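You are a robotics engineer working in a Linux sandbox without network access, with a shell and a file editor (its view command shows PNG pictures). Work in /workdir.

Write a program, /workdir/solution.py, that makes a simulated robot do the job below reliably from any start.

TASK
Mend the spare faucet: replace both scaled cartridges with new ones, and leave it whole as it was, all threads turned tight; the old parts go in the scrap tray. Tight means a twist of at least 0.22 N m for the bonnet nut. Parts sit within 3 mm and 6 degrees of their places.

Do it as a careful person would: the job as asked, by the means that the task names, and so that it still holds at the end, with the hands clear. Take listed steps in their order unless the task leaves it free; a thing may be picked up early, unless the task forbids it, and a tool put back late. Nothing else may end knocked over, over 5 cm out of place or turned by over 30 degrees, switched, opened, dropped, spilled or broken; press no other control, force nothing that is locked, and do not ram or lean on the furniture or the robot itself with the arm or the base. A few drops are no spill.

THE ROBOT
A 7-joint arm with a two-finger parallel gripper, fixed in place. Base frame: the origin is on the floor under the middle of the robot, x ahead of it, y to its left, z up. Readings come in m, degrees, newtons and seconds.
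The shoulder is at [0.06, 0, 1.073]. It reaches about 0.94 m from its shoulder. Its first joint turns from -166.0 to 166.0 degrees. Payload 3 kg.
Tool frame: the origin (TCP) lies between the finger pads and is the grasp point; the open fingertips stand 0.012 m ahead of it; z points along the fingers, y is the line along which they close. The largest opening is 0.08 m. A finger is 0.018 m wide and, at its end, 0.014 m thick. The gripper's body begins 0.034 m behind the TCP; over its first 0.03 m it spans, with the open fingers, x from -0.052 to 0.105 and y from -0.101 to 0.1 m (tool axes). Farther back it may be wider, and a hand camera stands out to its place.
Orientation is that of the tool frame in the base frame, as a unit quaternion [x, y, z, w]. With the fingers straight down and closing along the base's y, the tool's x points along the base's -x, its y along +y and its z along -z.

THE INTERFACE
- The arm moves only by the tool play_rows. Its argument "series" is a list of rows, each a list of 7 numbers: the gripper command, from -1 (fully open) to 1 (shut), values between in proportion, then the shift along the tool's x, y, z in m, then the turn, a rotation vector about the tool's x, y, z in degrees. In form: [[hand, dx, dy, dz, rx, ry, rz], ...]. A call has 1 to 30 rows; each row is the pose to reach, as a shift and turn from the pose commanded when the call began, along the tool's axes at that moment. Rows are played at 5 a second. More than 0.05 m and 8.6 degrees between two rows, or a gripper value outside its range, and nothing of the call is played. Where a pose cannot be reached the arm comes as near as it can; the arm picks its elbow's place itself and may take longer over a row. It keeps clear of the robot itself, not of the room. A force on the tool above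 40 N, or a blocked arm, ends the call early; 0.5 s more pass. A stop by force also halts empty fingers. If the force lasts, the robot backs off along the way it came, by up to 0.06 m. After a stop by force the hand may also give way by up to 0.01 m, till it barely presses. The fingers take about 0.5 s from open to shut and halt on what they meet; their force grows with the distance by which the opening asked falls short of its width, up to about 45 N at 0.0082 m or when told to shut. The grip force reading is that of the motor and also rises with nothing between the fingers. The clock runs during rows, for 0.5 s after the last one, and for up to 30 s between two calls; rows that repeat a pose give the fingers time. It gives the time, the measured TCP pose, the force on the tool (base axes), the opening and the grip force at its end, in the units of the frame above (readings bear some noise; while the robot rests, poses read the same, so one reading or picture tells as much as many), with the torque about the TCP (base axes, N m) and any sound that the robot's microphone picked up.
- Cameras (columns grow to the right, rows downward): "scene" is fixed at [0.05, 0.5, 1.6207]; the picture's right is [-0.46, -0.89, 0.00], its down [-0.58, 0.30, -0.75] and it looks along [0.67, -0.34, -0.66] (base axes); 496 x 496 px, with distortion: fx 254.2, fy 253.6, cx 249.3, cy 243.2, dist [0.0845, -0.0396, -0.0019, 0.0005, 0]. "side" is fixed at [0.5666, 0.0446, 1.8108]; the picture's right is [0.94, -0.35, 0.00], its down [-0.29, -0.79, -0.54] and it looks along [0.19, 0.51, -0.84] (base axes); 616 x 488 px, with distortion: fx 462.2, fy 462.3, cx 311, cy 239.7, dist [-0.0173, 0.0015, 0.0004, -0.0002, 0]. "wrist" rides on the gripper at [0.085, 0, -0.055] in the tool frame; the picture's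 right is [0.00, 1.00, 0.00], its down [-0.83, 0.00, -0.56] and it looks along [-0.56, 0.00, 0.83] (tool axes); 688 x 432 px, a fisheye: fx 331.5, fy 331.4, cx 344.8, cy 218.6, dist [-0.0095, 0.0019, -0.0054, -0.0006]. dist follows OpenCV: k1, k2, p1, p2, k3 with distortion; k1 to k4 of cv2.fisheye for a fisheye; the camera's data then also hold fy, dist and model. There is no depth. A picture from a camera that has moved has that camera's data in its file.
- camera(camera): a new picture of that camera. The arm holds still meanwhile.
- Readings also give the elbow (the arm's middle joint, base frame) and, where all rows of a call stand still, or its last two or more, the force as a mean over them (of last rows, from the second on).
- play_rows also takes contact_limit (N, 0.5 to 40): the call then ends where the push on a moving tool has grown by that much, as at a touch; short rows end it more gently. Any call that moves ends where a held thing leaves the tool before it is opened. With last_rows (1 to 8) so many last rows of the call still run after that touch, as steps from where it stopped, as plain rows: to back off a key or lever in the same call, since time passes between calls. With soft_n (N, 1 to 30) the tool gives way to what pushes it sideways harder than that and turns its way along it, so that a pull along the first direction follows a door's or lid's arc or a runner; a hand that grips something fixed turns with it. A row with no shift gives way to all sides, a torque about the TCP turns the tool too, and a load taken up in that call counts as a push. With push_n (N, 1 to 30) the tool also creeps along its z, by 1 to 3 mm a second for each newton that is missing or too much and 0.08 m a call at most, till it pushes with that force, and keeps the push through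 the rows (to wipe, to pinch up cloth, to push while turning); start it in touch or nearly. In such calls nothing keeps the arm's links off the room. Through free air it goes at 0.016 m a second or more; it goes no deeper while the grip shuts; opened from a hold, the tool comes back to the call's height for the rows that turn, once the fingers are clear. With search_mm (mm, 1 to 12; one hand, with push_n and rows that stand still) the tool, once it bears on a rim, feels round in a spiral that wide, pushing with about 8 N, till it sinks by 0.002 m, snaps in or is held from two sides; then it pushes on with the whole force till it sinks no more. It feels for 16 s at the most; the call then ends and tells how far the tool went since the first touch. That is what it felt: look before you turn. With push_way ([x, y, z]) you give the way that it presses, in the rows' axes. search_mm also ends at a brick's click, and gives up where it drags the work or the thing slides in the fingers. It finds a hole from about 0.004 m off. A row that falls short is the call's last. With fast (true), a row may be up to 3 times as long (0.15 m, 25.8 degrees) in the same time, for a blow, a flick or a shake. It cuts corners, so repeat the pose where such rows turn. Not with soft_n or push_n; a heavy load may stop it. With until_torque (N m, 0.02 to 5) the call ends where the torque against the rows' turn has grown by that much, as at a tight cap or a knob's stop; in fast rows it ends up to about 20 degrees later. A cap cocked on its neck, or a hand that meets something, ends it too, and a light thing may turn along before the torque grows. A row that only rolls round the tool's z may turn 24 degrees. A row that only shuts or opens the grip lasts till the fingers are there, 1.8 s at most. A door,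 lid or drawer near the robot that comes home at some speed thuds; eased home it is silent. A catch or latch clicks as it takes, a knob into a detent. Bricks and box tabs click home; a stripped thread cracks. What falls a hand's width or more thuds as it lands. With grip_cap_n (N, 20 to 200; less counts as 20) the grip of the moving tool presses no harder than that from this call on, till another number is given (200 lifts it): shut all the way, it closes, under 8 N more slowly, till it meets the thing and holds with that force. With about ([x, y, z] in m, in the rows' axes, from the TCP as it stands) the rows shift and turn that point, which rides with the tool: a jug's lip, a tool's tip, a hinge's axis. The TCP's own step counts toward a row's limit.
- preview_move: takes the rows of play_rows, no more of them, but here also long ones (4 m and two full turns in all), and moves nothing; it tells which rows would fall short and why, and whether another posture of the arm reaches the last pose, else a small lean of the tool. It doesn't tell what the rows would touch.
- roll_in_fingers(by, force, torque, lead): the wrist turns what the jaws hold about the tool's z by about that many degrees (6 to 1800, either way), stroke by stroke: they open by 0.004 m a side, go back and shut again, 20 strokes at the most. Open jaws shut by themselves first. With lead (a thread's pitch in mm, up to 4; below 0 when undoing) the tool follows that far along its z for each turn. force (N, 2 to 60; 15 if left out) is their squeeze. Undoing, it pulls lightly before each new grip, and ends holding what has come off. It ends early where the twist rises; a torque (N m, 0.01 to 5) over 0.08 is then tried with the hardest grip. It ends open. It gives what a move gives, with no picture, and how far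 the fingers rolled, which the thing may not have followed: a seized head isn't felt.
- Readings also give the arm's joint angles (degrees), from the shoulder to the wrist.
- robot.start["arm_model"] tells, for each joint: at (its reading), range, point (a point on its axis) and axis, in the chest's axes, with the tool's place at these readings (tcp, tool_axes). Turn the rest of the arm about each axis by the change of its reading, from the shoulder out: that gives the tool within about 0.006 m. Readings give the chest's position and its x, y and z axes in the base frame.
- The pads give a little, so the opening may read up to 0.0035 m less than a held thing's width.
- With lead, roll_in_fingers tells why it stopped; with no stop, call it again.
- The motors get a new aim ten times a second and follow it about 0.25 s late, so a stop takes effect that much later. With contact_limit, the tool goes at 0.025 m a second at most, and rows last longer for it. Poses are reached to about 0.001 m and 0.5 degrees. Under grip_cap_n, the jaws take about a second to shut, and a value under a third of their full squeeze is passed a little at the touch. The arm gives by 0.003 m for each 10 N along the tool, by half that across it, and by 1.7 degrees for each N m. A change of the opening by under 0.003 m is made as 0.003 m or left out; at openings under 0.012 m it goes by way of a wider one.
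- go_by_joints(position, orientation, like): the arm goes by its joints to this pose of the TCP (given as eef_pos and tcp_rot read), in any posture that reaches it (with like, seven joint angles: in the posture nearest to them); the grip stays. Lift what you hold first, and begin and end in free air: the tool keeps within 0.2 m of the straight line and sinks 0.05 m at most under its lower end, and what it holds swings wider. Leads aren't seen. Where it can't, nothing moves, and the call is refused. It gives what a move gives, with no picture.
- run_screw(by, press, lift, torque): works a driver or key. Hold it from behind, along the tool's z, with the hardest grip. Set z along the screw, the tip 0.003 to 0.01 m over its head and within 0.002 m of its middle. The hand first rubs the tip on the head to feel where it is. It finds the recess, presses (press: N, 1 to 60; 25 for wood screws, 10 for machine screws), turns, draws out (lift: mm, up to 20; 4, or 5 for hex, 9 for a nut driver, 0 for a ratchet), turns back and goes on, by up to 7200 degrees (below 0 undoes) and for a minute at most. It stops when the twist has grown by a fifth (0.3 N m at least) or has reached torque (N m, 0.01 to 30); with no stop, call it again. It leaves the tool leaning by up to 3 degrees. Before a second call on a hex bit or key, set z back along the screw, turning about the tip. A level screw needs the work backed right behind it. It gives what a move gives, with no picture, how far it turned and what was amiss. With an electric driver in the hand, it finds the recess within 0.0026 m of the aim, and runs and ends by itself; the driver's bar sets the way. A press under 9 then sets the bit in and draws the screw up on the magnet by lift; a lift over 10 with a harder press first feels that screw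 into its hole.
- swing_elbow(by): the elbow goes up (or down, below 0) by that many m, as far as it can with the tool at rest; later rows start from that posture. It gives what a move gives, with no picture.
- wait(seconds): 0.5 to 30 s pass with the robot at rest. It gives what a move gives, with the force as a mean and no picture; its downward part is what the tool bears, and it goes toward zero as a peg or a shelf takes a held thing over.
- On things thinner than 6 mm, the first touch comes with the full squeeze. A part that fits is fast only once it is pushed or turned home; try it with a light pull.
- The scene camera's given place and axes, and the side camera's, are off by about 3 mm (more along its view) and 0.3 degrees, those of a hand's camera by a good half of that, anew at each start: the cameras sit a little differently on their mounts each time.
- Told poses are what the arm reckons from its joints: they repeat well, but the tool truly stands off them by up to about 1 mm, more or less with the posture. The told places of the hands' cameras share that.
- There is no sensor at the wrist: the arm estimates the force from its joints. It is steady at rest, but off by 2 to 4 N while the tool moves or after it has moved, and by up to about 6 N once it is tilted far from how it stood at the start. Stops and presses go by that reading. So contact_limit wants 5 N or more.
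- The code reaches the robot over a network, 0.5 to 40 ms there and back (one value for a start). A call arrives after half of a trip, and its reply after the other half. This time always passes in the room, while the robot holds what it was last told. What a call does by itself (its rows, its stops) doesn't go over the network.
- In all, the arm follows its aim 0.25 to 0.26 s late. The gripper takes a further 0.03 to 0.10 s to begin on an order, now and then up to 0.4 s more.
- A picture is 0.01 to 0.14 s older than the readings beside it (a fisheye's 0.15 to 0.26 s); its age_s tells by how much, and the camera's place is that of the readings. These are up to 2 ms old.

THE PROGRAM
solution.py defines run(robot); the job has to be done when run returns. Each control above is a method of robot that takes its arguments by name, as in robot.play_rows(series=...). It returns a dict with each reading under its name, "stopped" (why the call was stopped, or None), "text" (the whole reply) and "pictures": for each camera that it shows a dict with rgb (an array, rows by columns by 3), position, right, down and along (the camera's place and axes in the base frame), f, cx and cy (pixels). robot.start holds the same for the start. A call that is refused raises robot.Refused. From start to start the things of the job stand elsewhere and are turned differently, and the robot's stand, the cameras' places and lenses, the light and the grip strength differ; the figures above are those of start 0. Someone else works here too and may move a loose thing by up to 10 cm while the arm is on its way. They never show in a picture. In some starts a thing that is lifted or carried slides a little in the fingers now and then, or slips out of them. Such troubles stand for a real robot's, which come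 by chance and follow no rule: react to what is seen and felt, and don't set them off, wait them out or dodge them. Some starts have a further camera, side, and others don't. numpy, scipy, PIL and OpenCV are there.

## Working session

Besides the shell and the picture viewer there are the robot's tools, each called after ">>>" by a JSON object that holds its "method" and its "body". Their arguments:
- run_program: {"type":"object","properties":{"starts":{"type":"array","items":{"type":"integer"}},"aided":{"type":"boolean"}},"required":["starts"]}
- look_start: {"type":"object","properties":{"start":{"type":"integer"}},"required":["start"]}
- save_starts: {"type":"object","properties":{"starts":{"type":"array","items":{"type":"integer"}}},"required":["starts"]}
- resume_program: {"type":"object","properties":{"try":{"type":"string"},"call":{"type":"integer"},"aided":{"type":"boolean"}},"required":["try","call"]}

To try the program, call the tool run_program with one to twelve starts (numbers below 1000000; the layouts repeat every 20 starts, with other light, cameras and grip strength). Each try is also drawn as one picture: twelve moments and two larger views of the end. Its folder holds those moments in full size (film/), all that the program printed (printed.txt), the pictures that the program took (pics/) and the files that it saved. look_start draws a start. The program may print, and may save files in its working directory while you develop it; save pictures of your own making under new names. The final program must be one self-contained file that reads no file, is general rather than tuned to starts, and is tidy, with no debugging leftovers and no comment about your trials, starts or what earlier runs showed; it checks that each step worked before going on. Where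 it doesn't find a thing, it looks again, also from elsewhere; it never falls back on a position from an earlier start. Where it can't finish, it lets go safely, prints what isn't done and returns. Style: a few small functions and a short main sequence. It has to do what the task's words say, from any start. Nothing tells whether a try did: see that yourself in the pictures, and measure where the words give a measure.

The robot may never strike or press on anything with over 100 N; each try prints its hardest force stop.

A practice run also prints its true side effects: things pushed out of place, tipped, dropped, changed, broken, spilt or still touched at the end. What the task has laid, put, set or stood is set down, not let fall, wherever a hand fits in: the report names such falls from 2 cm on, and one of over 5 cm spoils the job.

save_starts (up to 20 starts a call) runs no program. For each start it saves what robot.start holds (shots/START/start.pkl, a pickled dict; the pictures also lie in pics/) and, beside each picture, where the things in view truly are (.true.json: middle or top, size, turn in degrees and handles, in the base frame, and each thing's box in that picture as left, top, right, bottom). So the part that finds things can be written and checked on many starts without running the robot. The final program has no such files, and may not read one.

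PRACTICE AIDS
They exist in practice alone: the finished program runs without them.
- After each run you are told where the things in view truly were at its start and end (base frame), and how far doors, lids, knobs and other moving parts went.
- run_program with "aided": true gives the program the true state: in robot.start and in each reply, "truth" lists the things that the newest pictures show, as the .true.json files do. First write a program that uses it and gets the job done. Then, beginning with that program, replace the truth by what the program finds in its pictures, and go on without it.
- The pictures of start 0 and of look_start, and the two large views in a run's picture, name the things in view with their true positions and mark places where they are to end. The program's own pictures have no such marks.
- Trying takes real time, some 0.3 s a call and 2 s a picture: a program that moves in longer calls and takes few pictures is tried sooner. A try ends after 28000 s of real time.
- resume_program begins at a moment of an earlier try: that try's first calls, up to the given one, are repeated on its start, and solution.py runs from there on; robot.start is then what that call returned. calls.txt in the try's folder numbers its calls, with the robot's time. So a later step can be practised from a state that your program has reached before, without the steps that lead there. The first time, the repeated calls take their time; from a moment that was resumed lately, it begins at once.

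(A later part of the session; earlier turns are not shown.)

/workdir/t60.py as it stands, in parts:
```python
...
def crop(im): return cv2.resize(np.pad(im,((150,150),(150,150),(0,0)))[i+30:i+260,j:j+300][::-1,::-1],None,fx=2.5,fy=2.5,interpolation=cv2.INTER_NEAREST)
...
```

```bash
cd /workdir && cmp solution.py v/solution_078.py && echo same && wc solution.py && python3 -m py_compile solution.py && ls && ls -t tries 2>/dev/null | head
```

```text
same
 1713 10805 87114 solution.py
__pycache__
col.py
drops.py
e1.py
e10.py
e11.py
e12.py
e13.py
e14.py
e15.py
e16.py
e17.py
e18.py
e19.py
e2.py
e20.py
e21.py
e22.py
e23.py
e24.py
e25.py
e26.py
e27.py
e28.py
e29.py
e3.py
e30.py
e31.py
e32.py
e33.py
e34.py
e35.py
e36.py
e37.py
e38.py
e39.py
e4.py
e40.py
e41.py
e42.py
e43.py
e44.py
e45.py
e46.py
e47.py
e48.py
e49.py
e5.py
e50.py
e51.py
e52.py
e53.py
e54.py
e55.py
e56.py
e6.py
e7.py
e8.py
e9.py
ed.py
final.py
geo.py
kb.py
kit.py
lg.py
lib0.py
md.sh
mg.sh
mh.py
mk.sh
mock.py
moved.py
ms.sh
mt.sh
mx.sh
off.py
pics
prof.py
prof2.py
ps.py
pv.py
runs
shots
slides.py
solution.py
src
src_026
src_034
src_036
src_037
src_038
src_039
src_041
src_048
src_053
src_057
src_058
src_062
src_064
src_070
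src_072
src_078
start0
states.py
t1.py
t10.py
t11.py
t12.py
t13.py
t14.py
t15.py
t16.py
t17.py
t18.py
t19.py
t2.py
t20.py
t21.py
t22.py
t23.py
t24.py
t25.py
t26.py
t27.py
t28.py
t29.py
t3.py
t30.py
t31.py
t32.py
t33.py
t34.py
t35.py
t36.py
t37.py
t38.py
t39.py
t4.py
t40.py
t41.py
t42.py
t43.py
t44.py
t45.py
t46.py
t47.py
t48.py
t49.py
t5.py
t50.py
t51.py
t52.py
t53.py
t54.py
t55.py
t56.py
t57.py
t58.py
t59.py
t6.py
t60.py
t61.py
t62.py
t63.py
t64.py
t65.py
t66.py
t7.py
t70.py
t71.py
t72.py
t73.py
t74.py
t75.py
t76.py
t77.py
t78.py
t8.py
t80.py
t81.py
t82.py
t83.py
t84.py
t85.py
t86.py
t9.py
t90.py
t91.py
t92.py
t93.py
t94.py
t95.py
t96.py
t97.py
tile.py
truth.py
unused.py
v
zoom.py
```

```bash
cd /workdir && ls -t runs | head -30; d=$(ls -t runs | head -1); ls runs/$d | head -30
```

```text
079_start623
079_start615
079_start613
079_start8111
079_start620
079_start622
079_start8105
079_start608
079_start8114
079_start619
079_start618
079_start8101
078_start605
078_start611
078_start617
078_start614
078_start604
078_start610
078_start621
078_start616
078_start607
078_start609
078_start612
078_start606
077_start594
076_start594
075_start594
074_start594
073_start594
073_start601
calls.txt
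film
film.png
pics
printed.txt
solution.py
```

```bash
cd /workdir && ls runs/079_start623/film; python3 -c "
from PIL import Image
import glob
for f in sorted(glob.glob('runs/079_start623/film/*'))+['runs/079_start623/film.png']:
    print(f, Image.open(f).size)
"; for d in runs/079_* runs/078_*; do echo "== $d $(cmp $d/solution.py solution.py && echo same)"; tail -n 3 $d/printed.txt; done
```

```text
00_0s.png
01_35s.png
02_97s.png
03_161s.png
04_235s.png
05_327s.png
06_462s.png
07_640s.png
08_841s.png
09_1045s.png
10_1224s.png
11_1427s.png
runs/079_start623/film/00_0s.png (640, 400)
runs/079_start623/film/01_35s.png (640, 400)
runs/079_start623/film/02_97s.png (640, 400)
runs/079_start623/film/03_161s.png (640, 400)
runs/079_start623/film/04_235s.png (640, 400)
runs/079_start623/film/05_327s.png (640, 400)
runs/079_start623/film/06_462s.png (640, 400)
runs/079_start623/film/07_640s.png (640, 400)
runs/079_start623/film/08_841s.png (640, 400)
runs/079_start623/film/09_1045s.png (640, 400)
runs/079_start623/film/10_1224s.png (640, 400)
runs/079_start623/film/11_1427s.png (640, 400)
runs/079_start623/film.png (1280, 1000)
== runs/079_start608 same
Both cartridges are replaced.
== runs/079_start613 same
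Trouble with the new cartridge: the part slipped out of the fingers.
Trouble with the bonnet nut: the bonnet nut is not where it should be.
Both cartridges are replaced.
== runs/079_start615 same
Trouble with the bonnet nut: the bonnet nut is not where it should be.
Trouble with the bonnet nut: the bonnet nut is not where it should be.
Both cartridges are replaced.
== runs/079_start618 same
Both cartridges are replaced.
== runs/079_start619 same
Both cartridges are replaced.
== runs/079_start620 same
Trouble with the new cartridge: the new cartridge is not where it should be.
Both cartridges are replaced.
== runs/079_start622 same
Trouble with the bonnet nut: the bonnet nut is not where it should be.
Both cartridges are replaced.
== runs/079_start623 same
Trouble with the bonnet nut: the part slipped out of the fingers.
Trouble with the bonnet nut: the part slipped out of the fingers.
Both cartridges are replaced.
== runs/079_start8101 same
Both cartridges are replaced.
== runs/079_start8105 same
Both cartridges are replaced.
== runs/079_start8111 same
Trouble with the bonnet nut: the bonnet nut is not where it should be.
Both cartridges are replaced.
== runs/079_start8114 same
Both cartridges are replaced.
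== runs/078_start604 same
Trouble with the bonnet nut: the hand was held up on its way.
Both cartridges are replaced.
== runs/078_start605 same
Trouble with the sleeve: the part slipped out of the fingers.
Trouble with the cold knob and sleeve: the part has shifted in the fingers.
Both cartridges are replaced.
== runs/078_start606 same
Both cartridges are replaced.
== runs/078_start607 same
Both cartridges are replaced.
== runs/078_start609 same
Both cartridges are replaced.
== runs/078_start610 same
Trouble with the bonnet nut: the bonnet nut is not where it should be.
Both cartridges are replaced.
== runs/078_start611 same
Both cartridges are replaced.
== runs/078_start612 same
Both cartridges are replaced.
== runs/078_start614 same
Both cartridges are replaced.
== runs/078_start616 same
Both cartridges are replaced.
== runs/078_start617 same
Trouble with the bonnet nut: the bonnet nut is not where it should be.
Both cartridges are replaced.
== runs/078_start621 same
Both cartridges are replaced.
```

View /workdir/runs/079_start623/film.png

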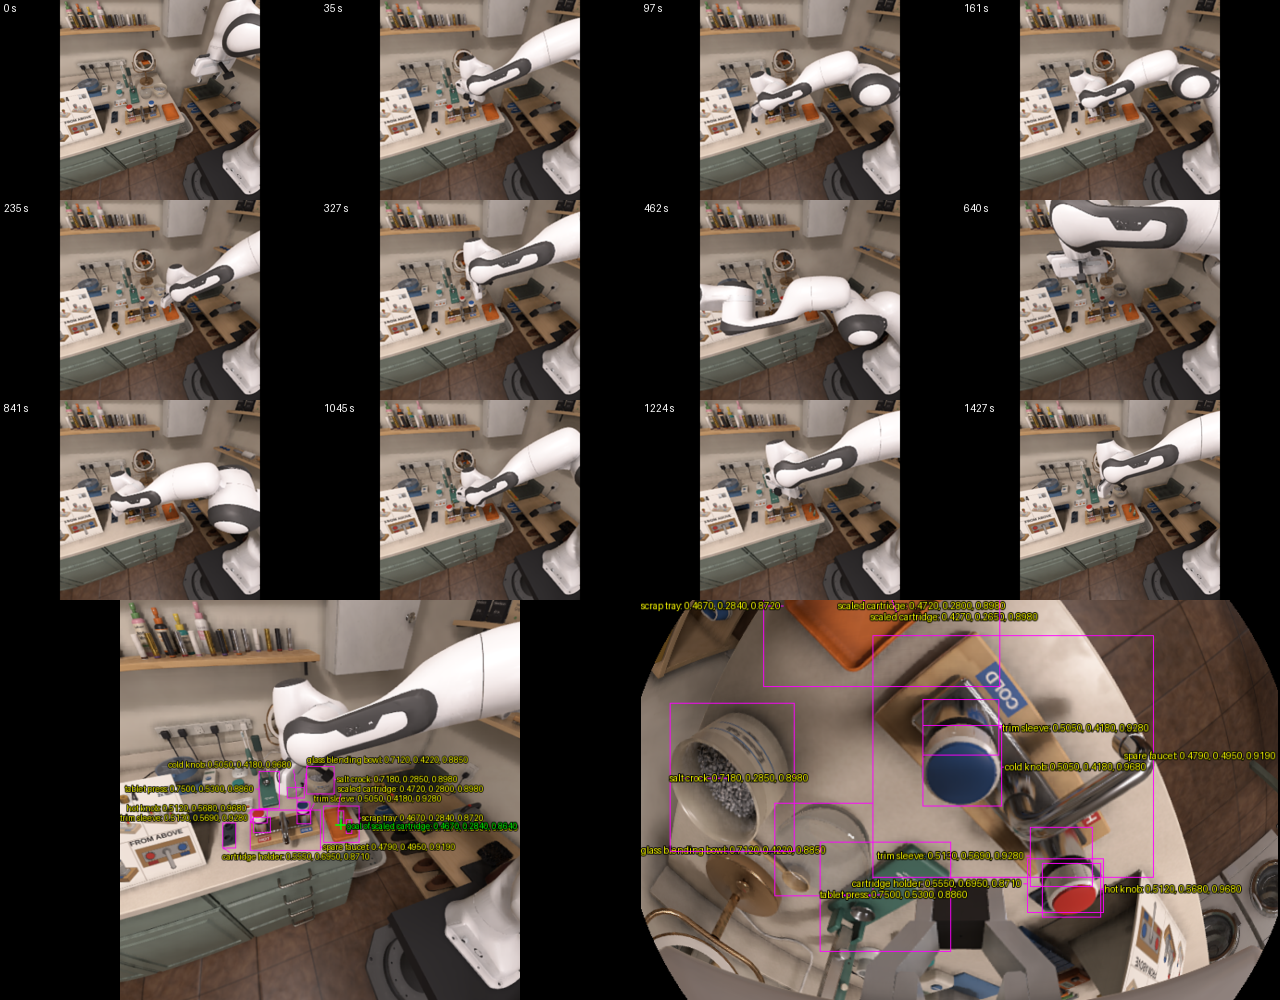

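```bash
cd /workdir && python3 -c "
from PIL import Image, ImageDraw
import glob
ds=[d for d in sorted(glob.glob('runs/079_*')) if not d.endswith('623')]
for k,grp in enumerate((ds[:4],ds[4:8],ds[8:])):
    M=Image.new('RGB',(1280,400*len(grp)))
    for i,d in enumerate(grp):
        im=Image.open(d+'/film.png').convert('RGB').crop((0,600,1280,1000))
        ImageDraw.Draw(im).text((4,4),d[9:],fill=(255,255,255))
        M.paste(im,(0,400*i))
    M.save(f'/tmp/end079_{k}.png')
"
```

```text
(no output)
```

View /tmp/end079_0.png

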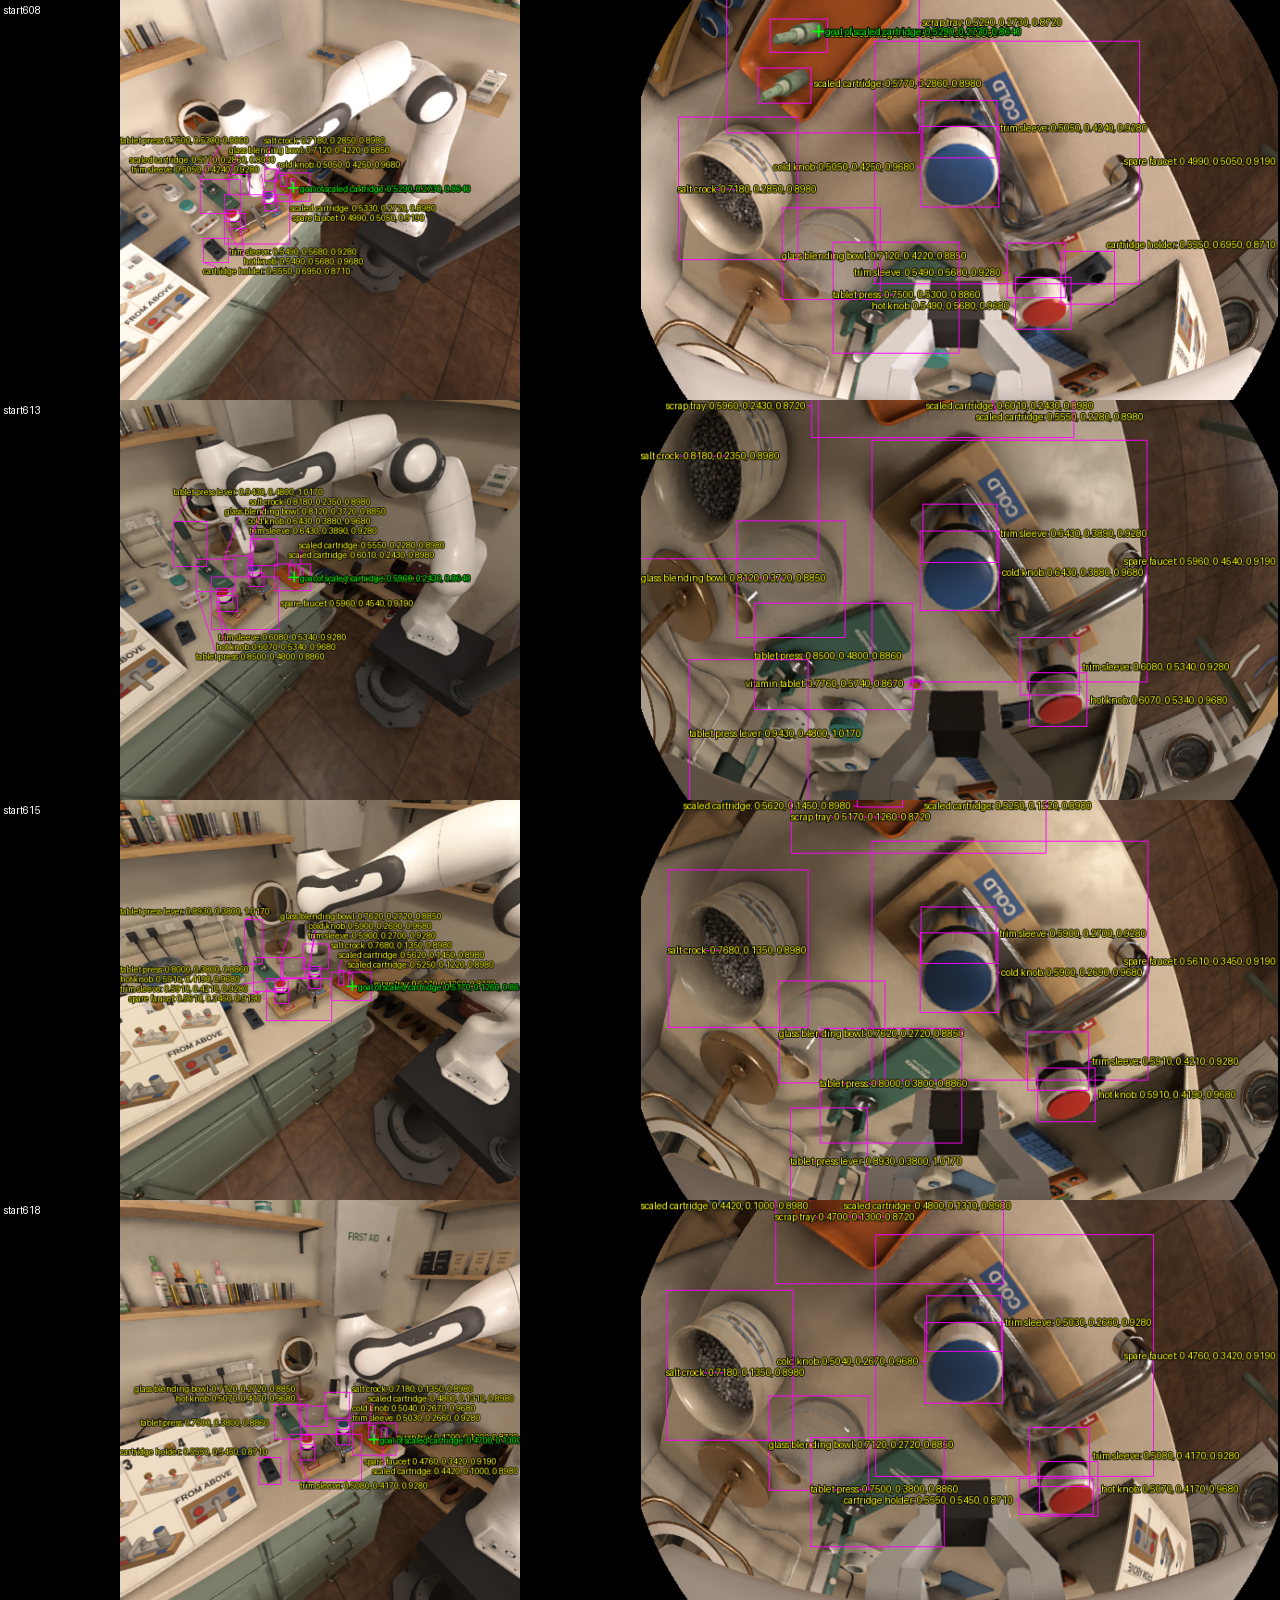

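View /tmp/end079_1.png

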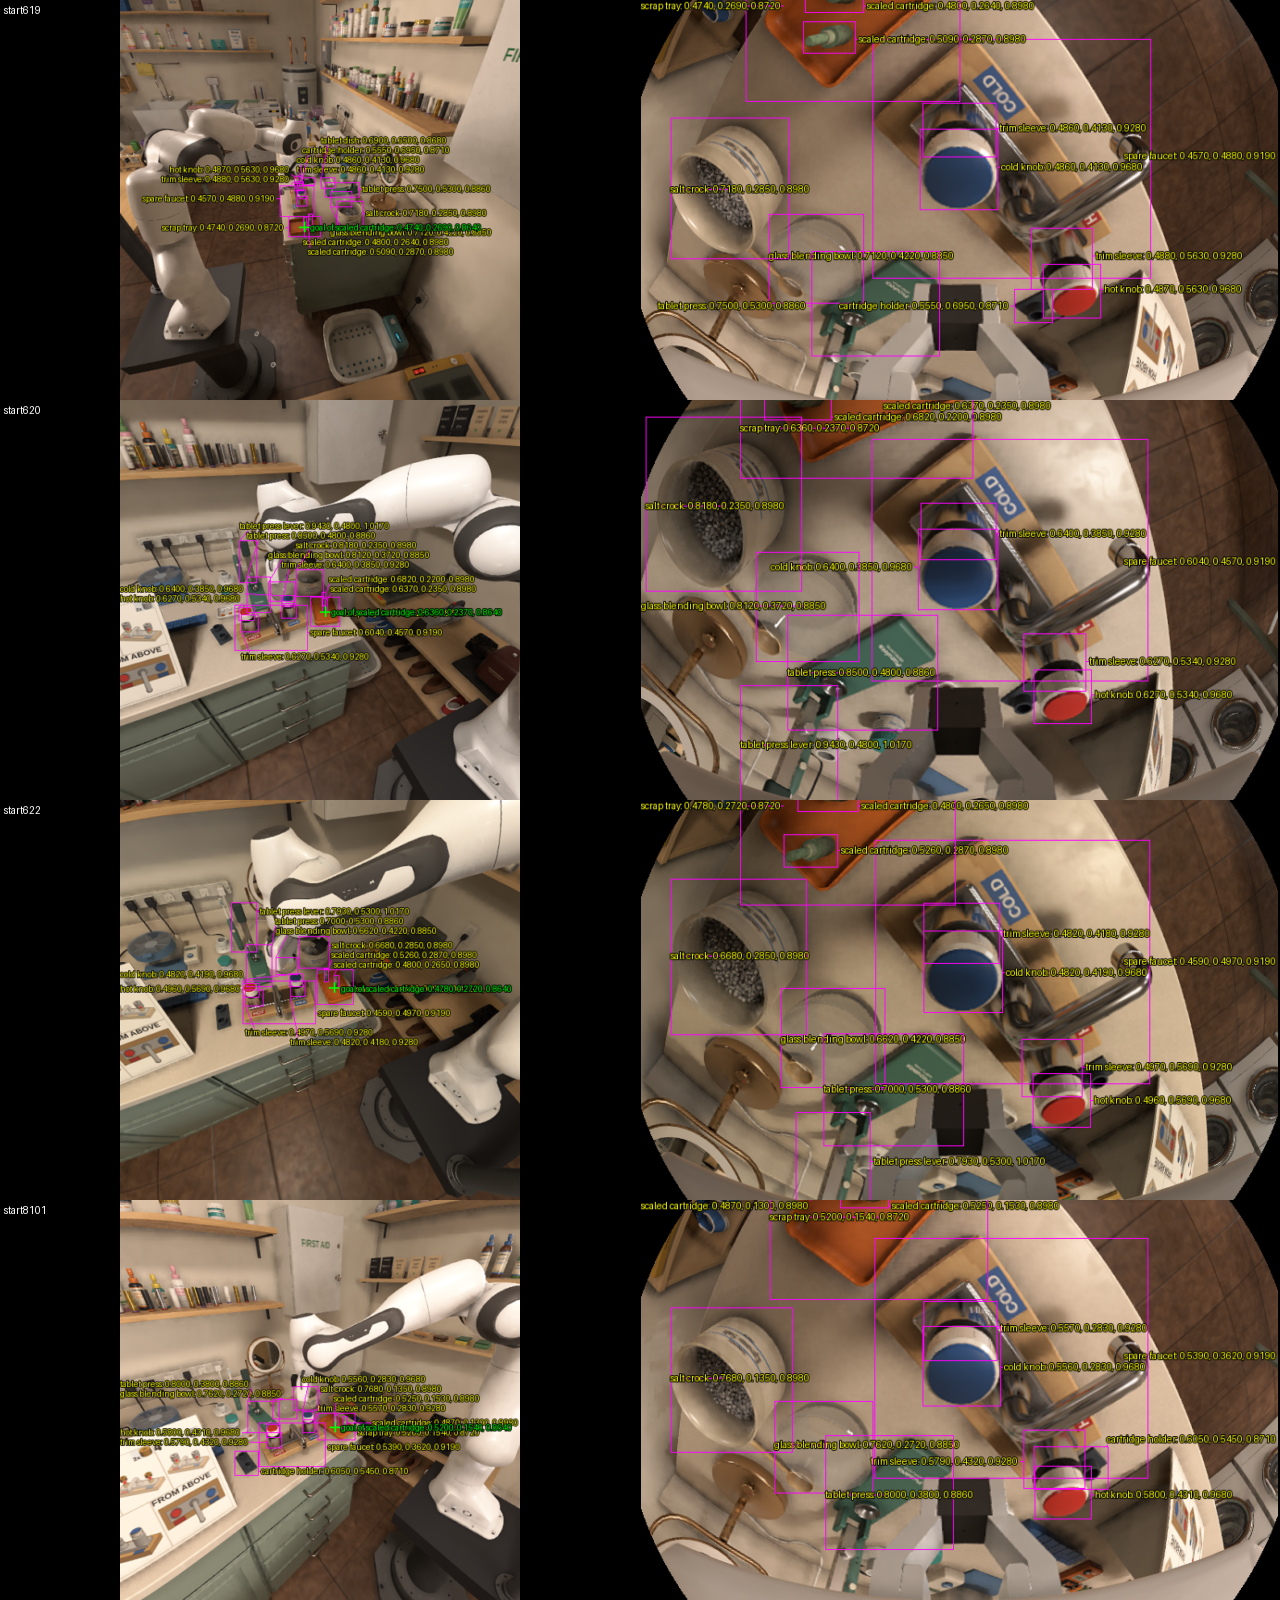

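View /tmp/end079_2.png

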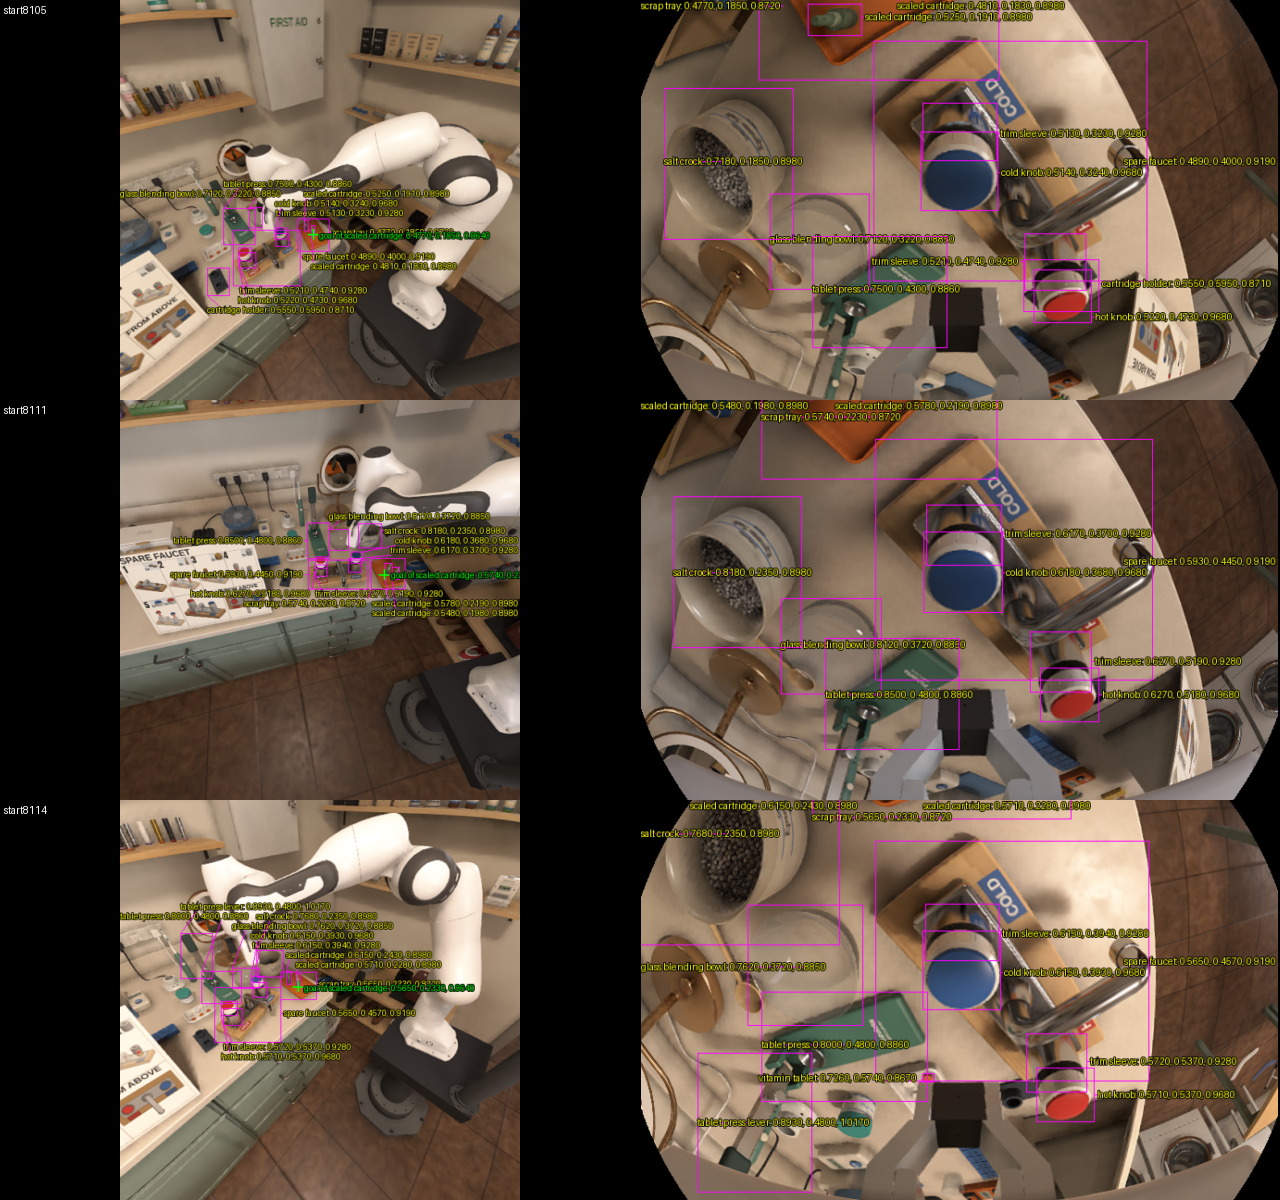

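```bash
cd /workdir && for d in runs/078_* runs/079_*; do n=$(grep -vc "Both cartridges" $d/printed.txt); [ "$n" != 0 ] && { echo "== $d"; grep -v "Both cartridges" $d/printed.txt | sort | uniq -c; }; done; cmp solution.py v/solution_078.py && echo final-unchanged
```

```text
== runs/078_start604
      1 Trouble with the bonnet nut: the hand was held up on its way.
== runs/078_start605
      1 Trouble with the cold knob and sleeve: the part has shifted in the fingers.
      1 Trouble with the hot knob and sleeve: the hot knob and sleeve does not go on.
      2 Trouble with the sleeve: the part slipped out of the fingers.
== runs/078_start610
      1 Trouble with the bonnet nut: the bonnet nut is not where it should be.
== runs/078_start617
      1 Trouble with the bonnet nut: the bonnet nut is not where it should be.
== runs/079_start613
      1 Trouble with the bonnet nut: the bonnet nut is not where it should be.
      1 Trouble with the new cartridge: the part slipped out of the fingers.
== runs/079_start615
      5 Trouble with the bonnet nut: the bonnet nut is not where it should be.
== runs/079_start620
      1 Trouble with the new cartridge: the new cartridge is not where it should be.
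== runs/079_start622
      1 Trouble with the bonnet nut: the bonnet nut is not where it should be.
== runs/079_start623
      1 Trouble with the bonnet nut: the bonnet nut is not where it should be.
      2 Trouble with the bonnet nut: the fingers did not get down to the bonnet nut.
      4 Trouble with the bonnet nut: the part slipped out of the fingers.
      1 Trouble with the new cartridge: the part slipped out of the fingers.
== runs/079_start8111
      1 Trouble with the bonnet nut: the bonnet nut is not where it should be.
final-unchanged
```

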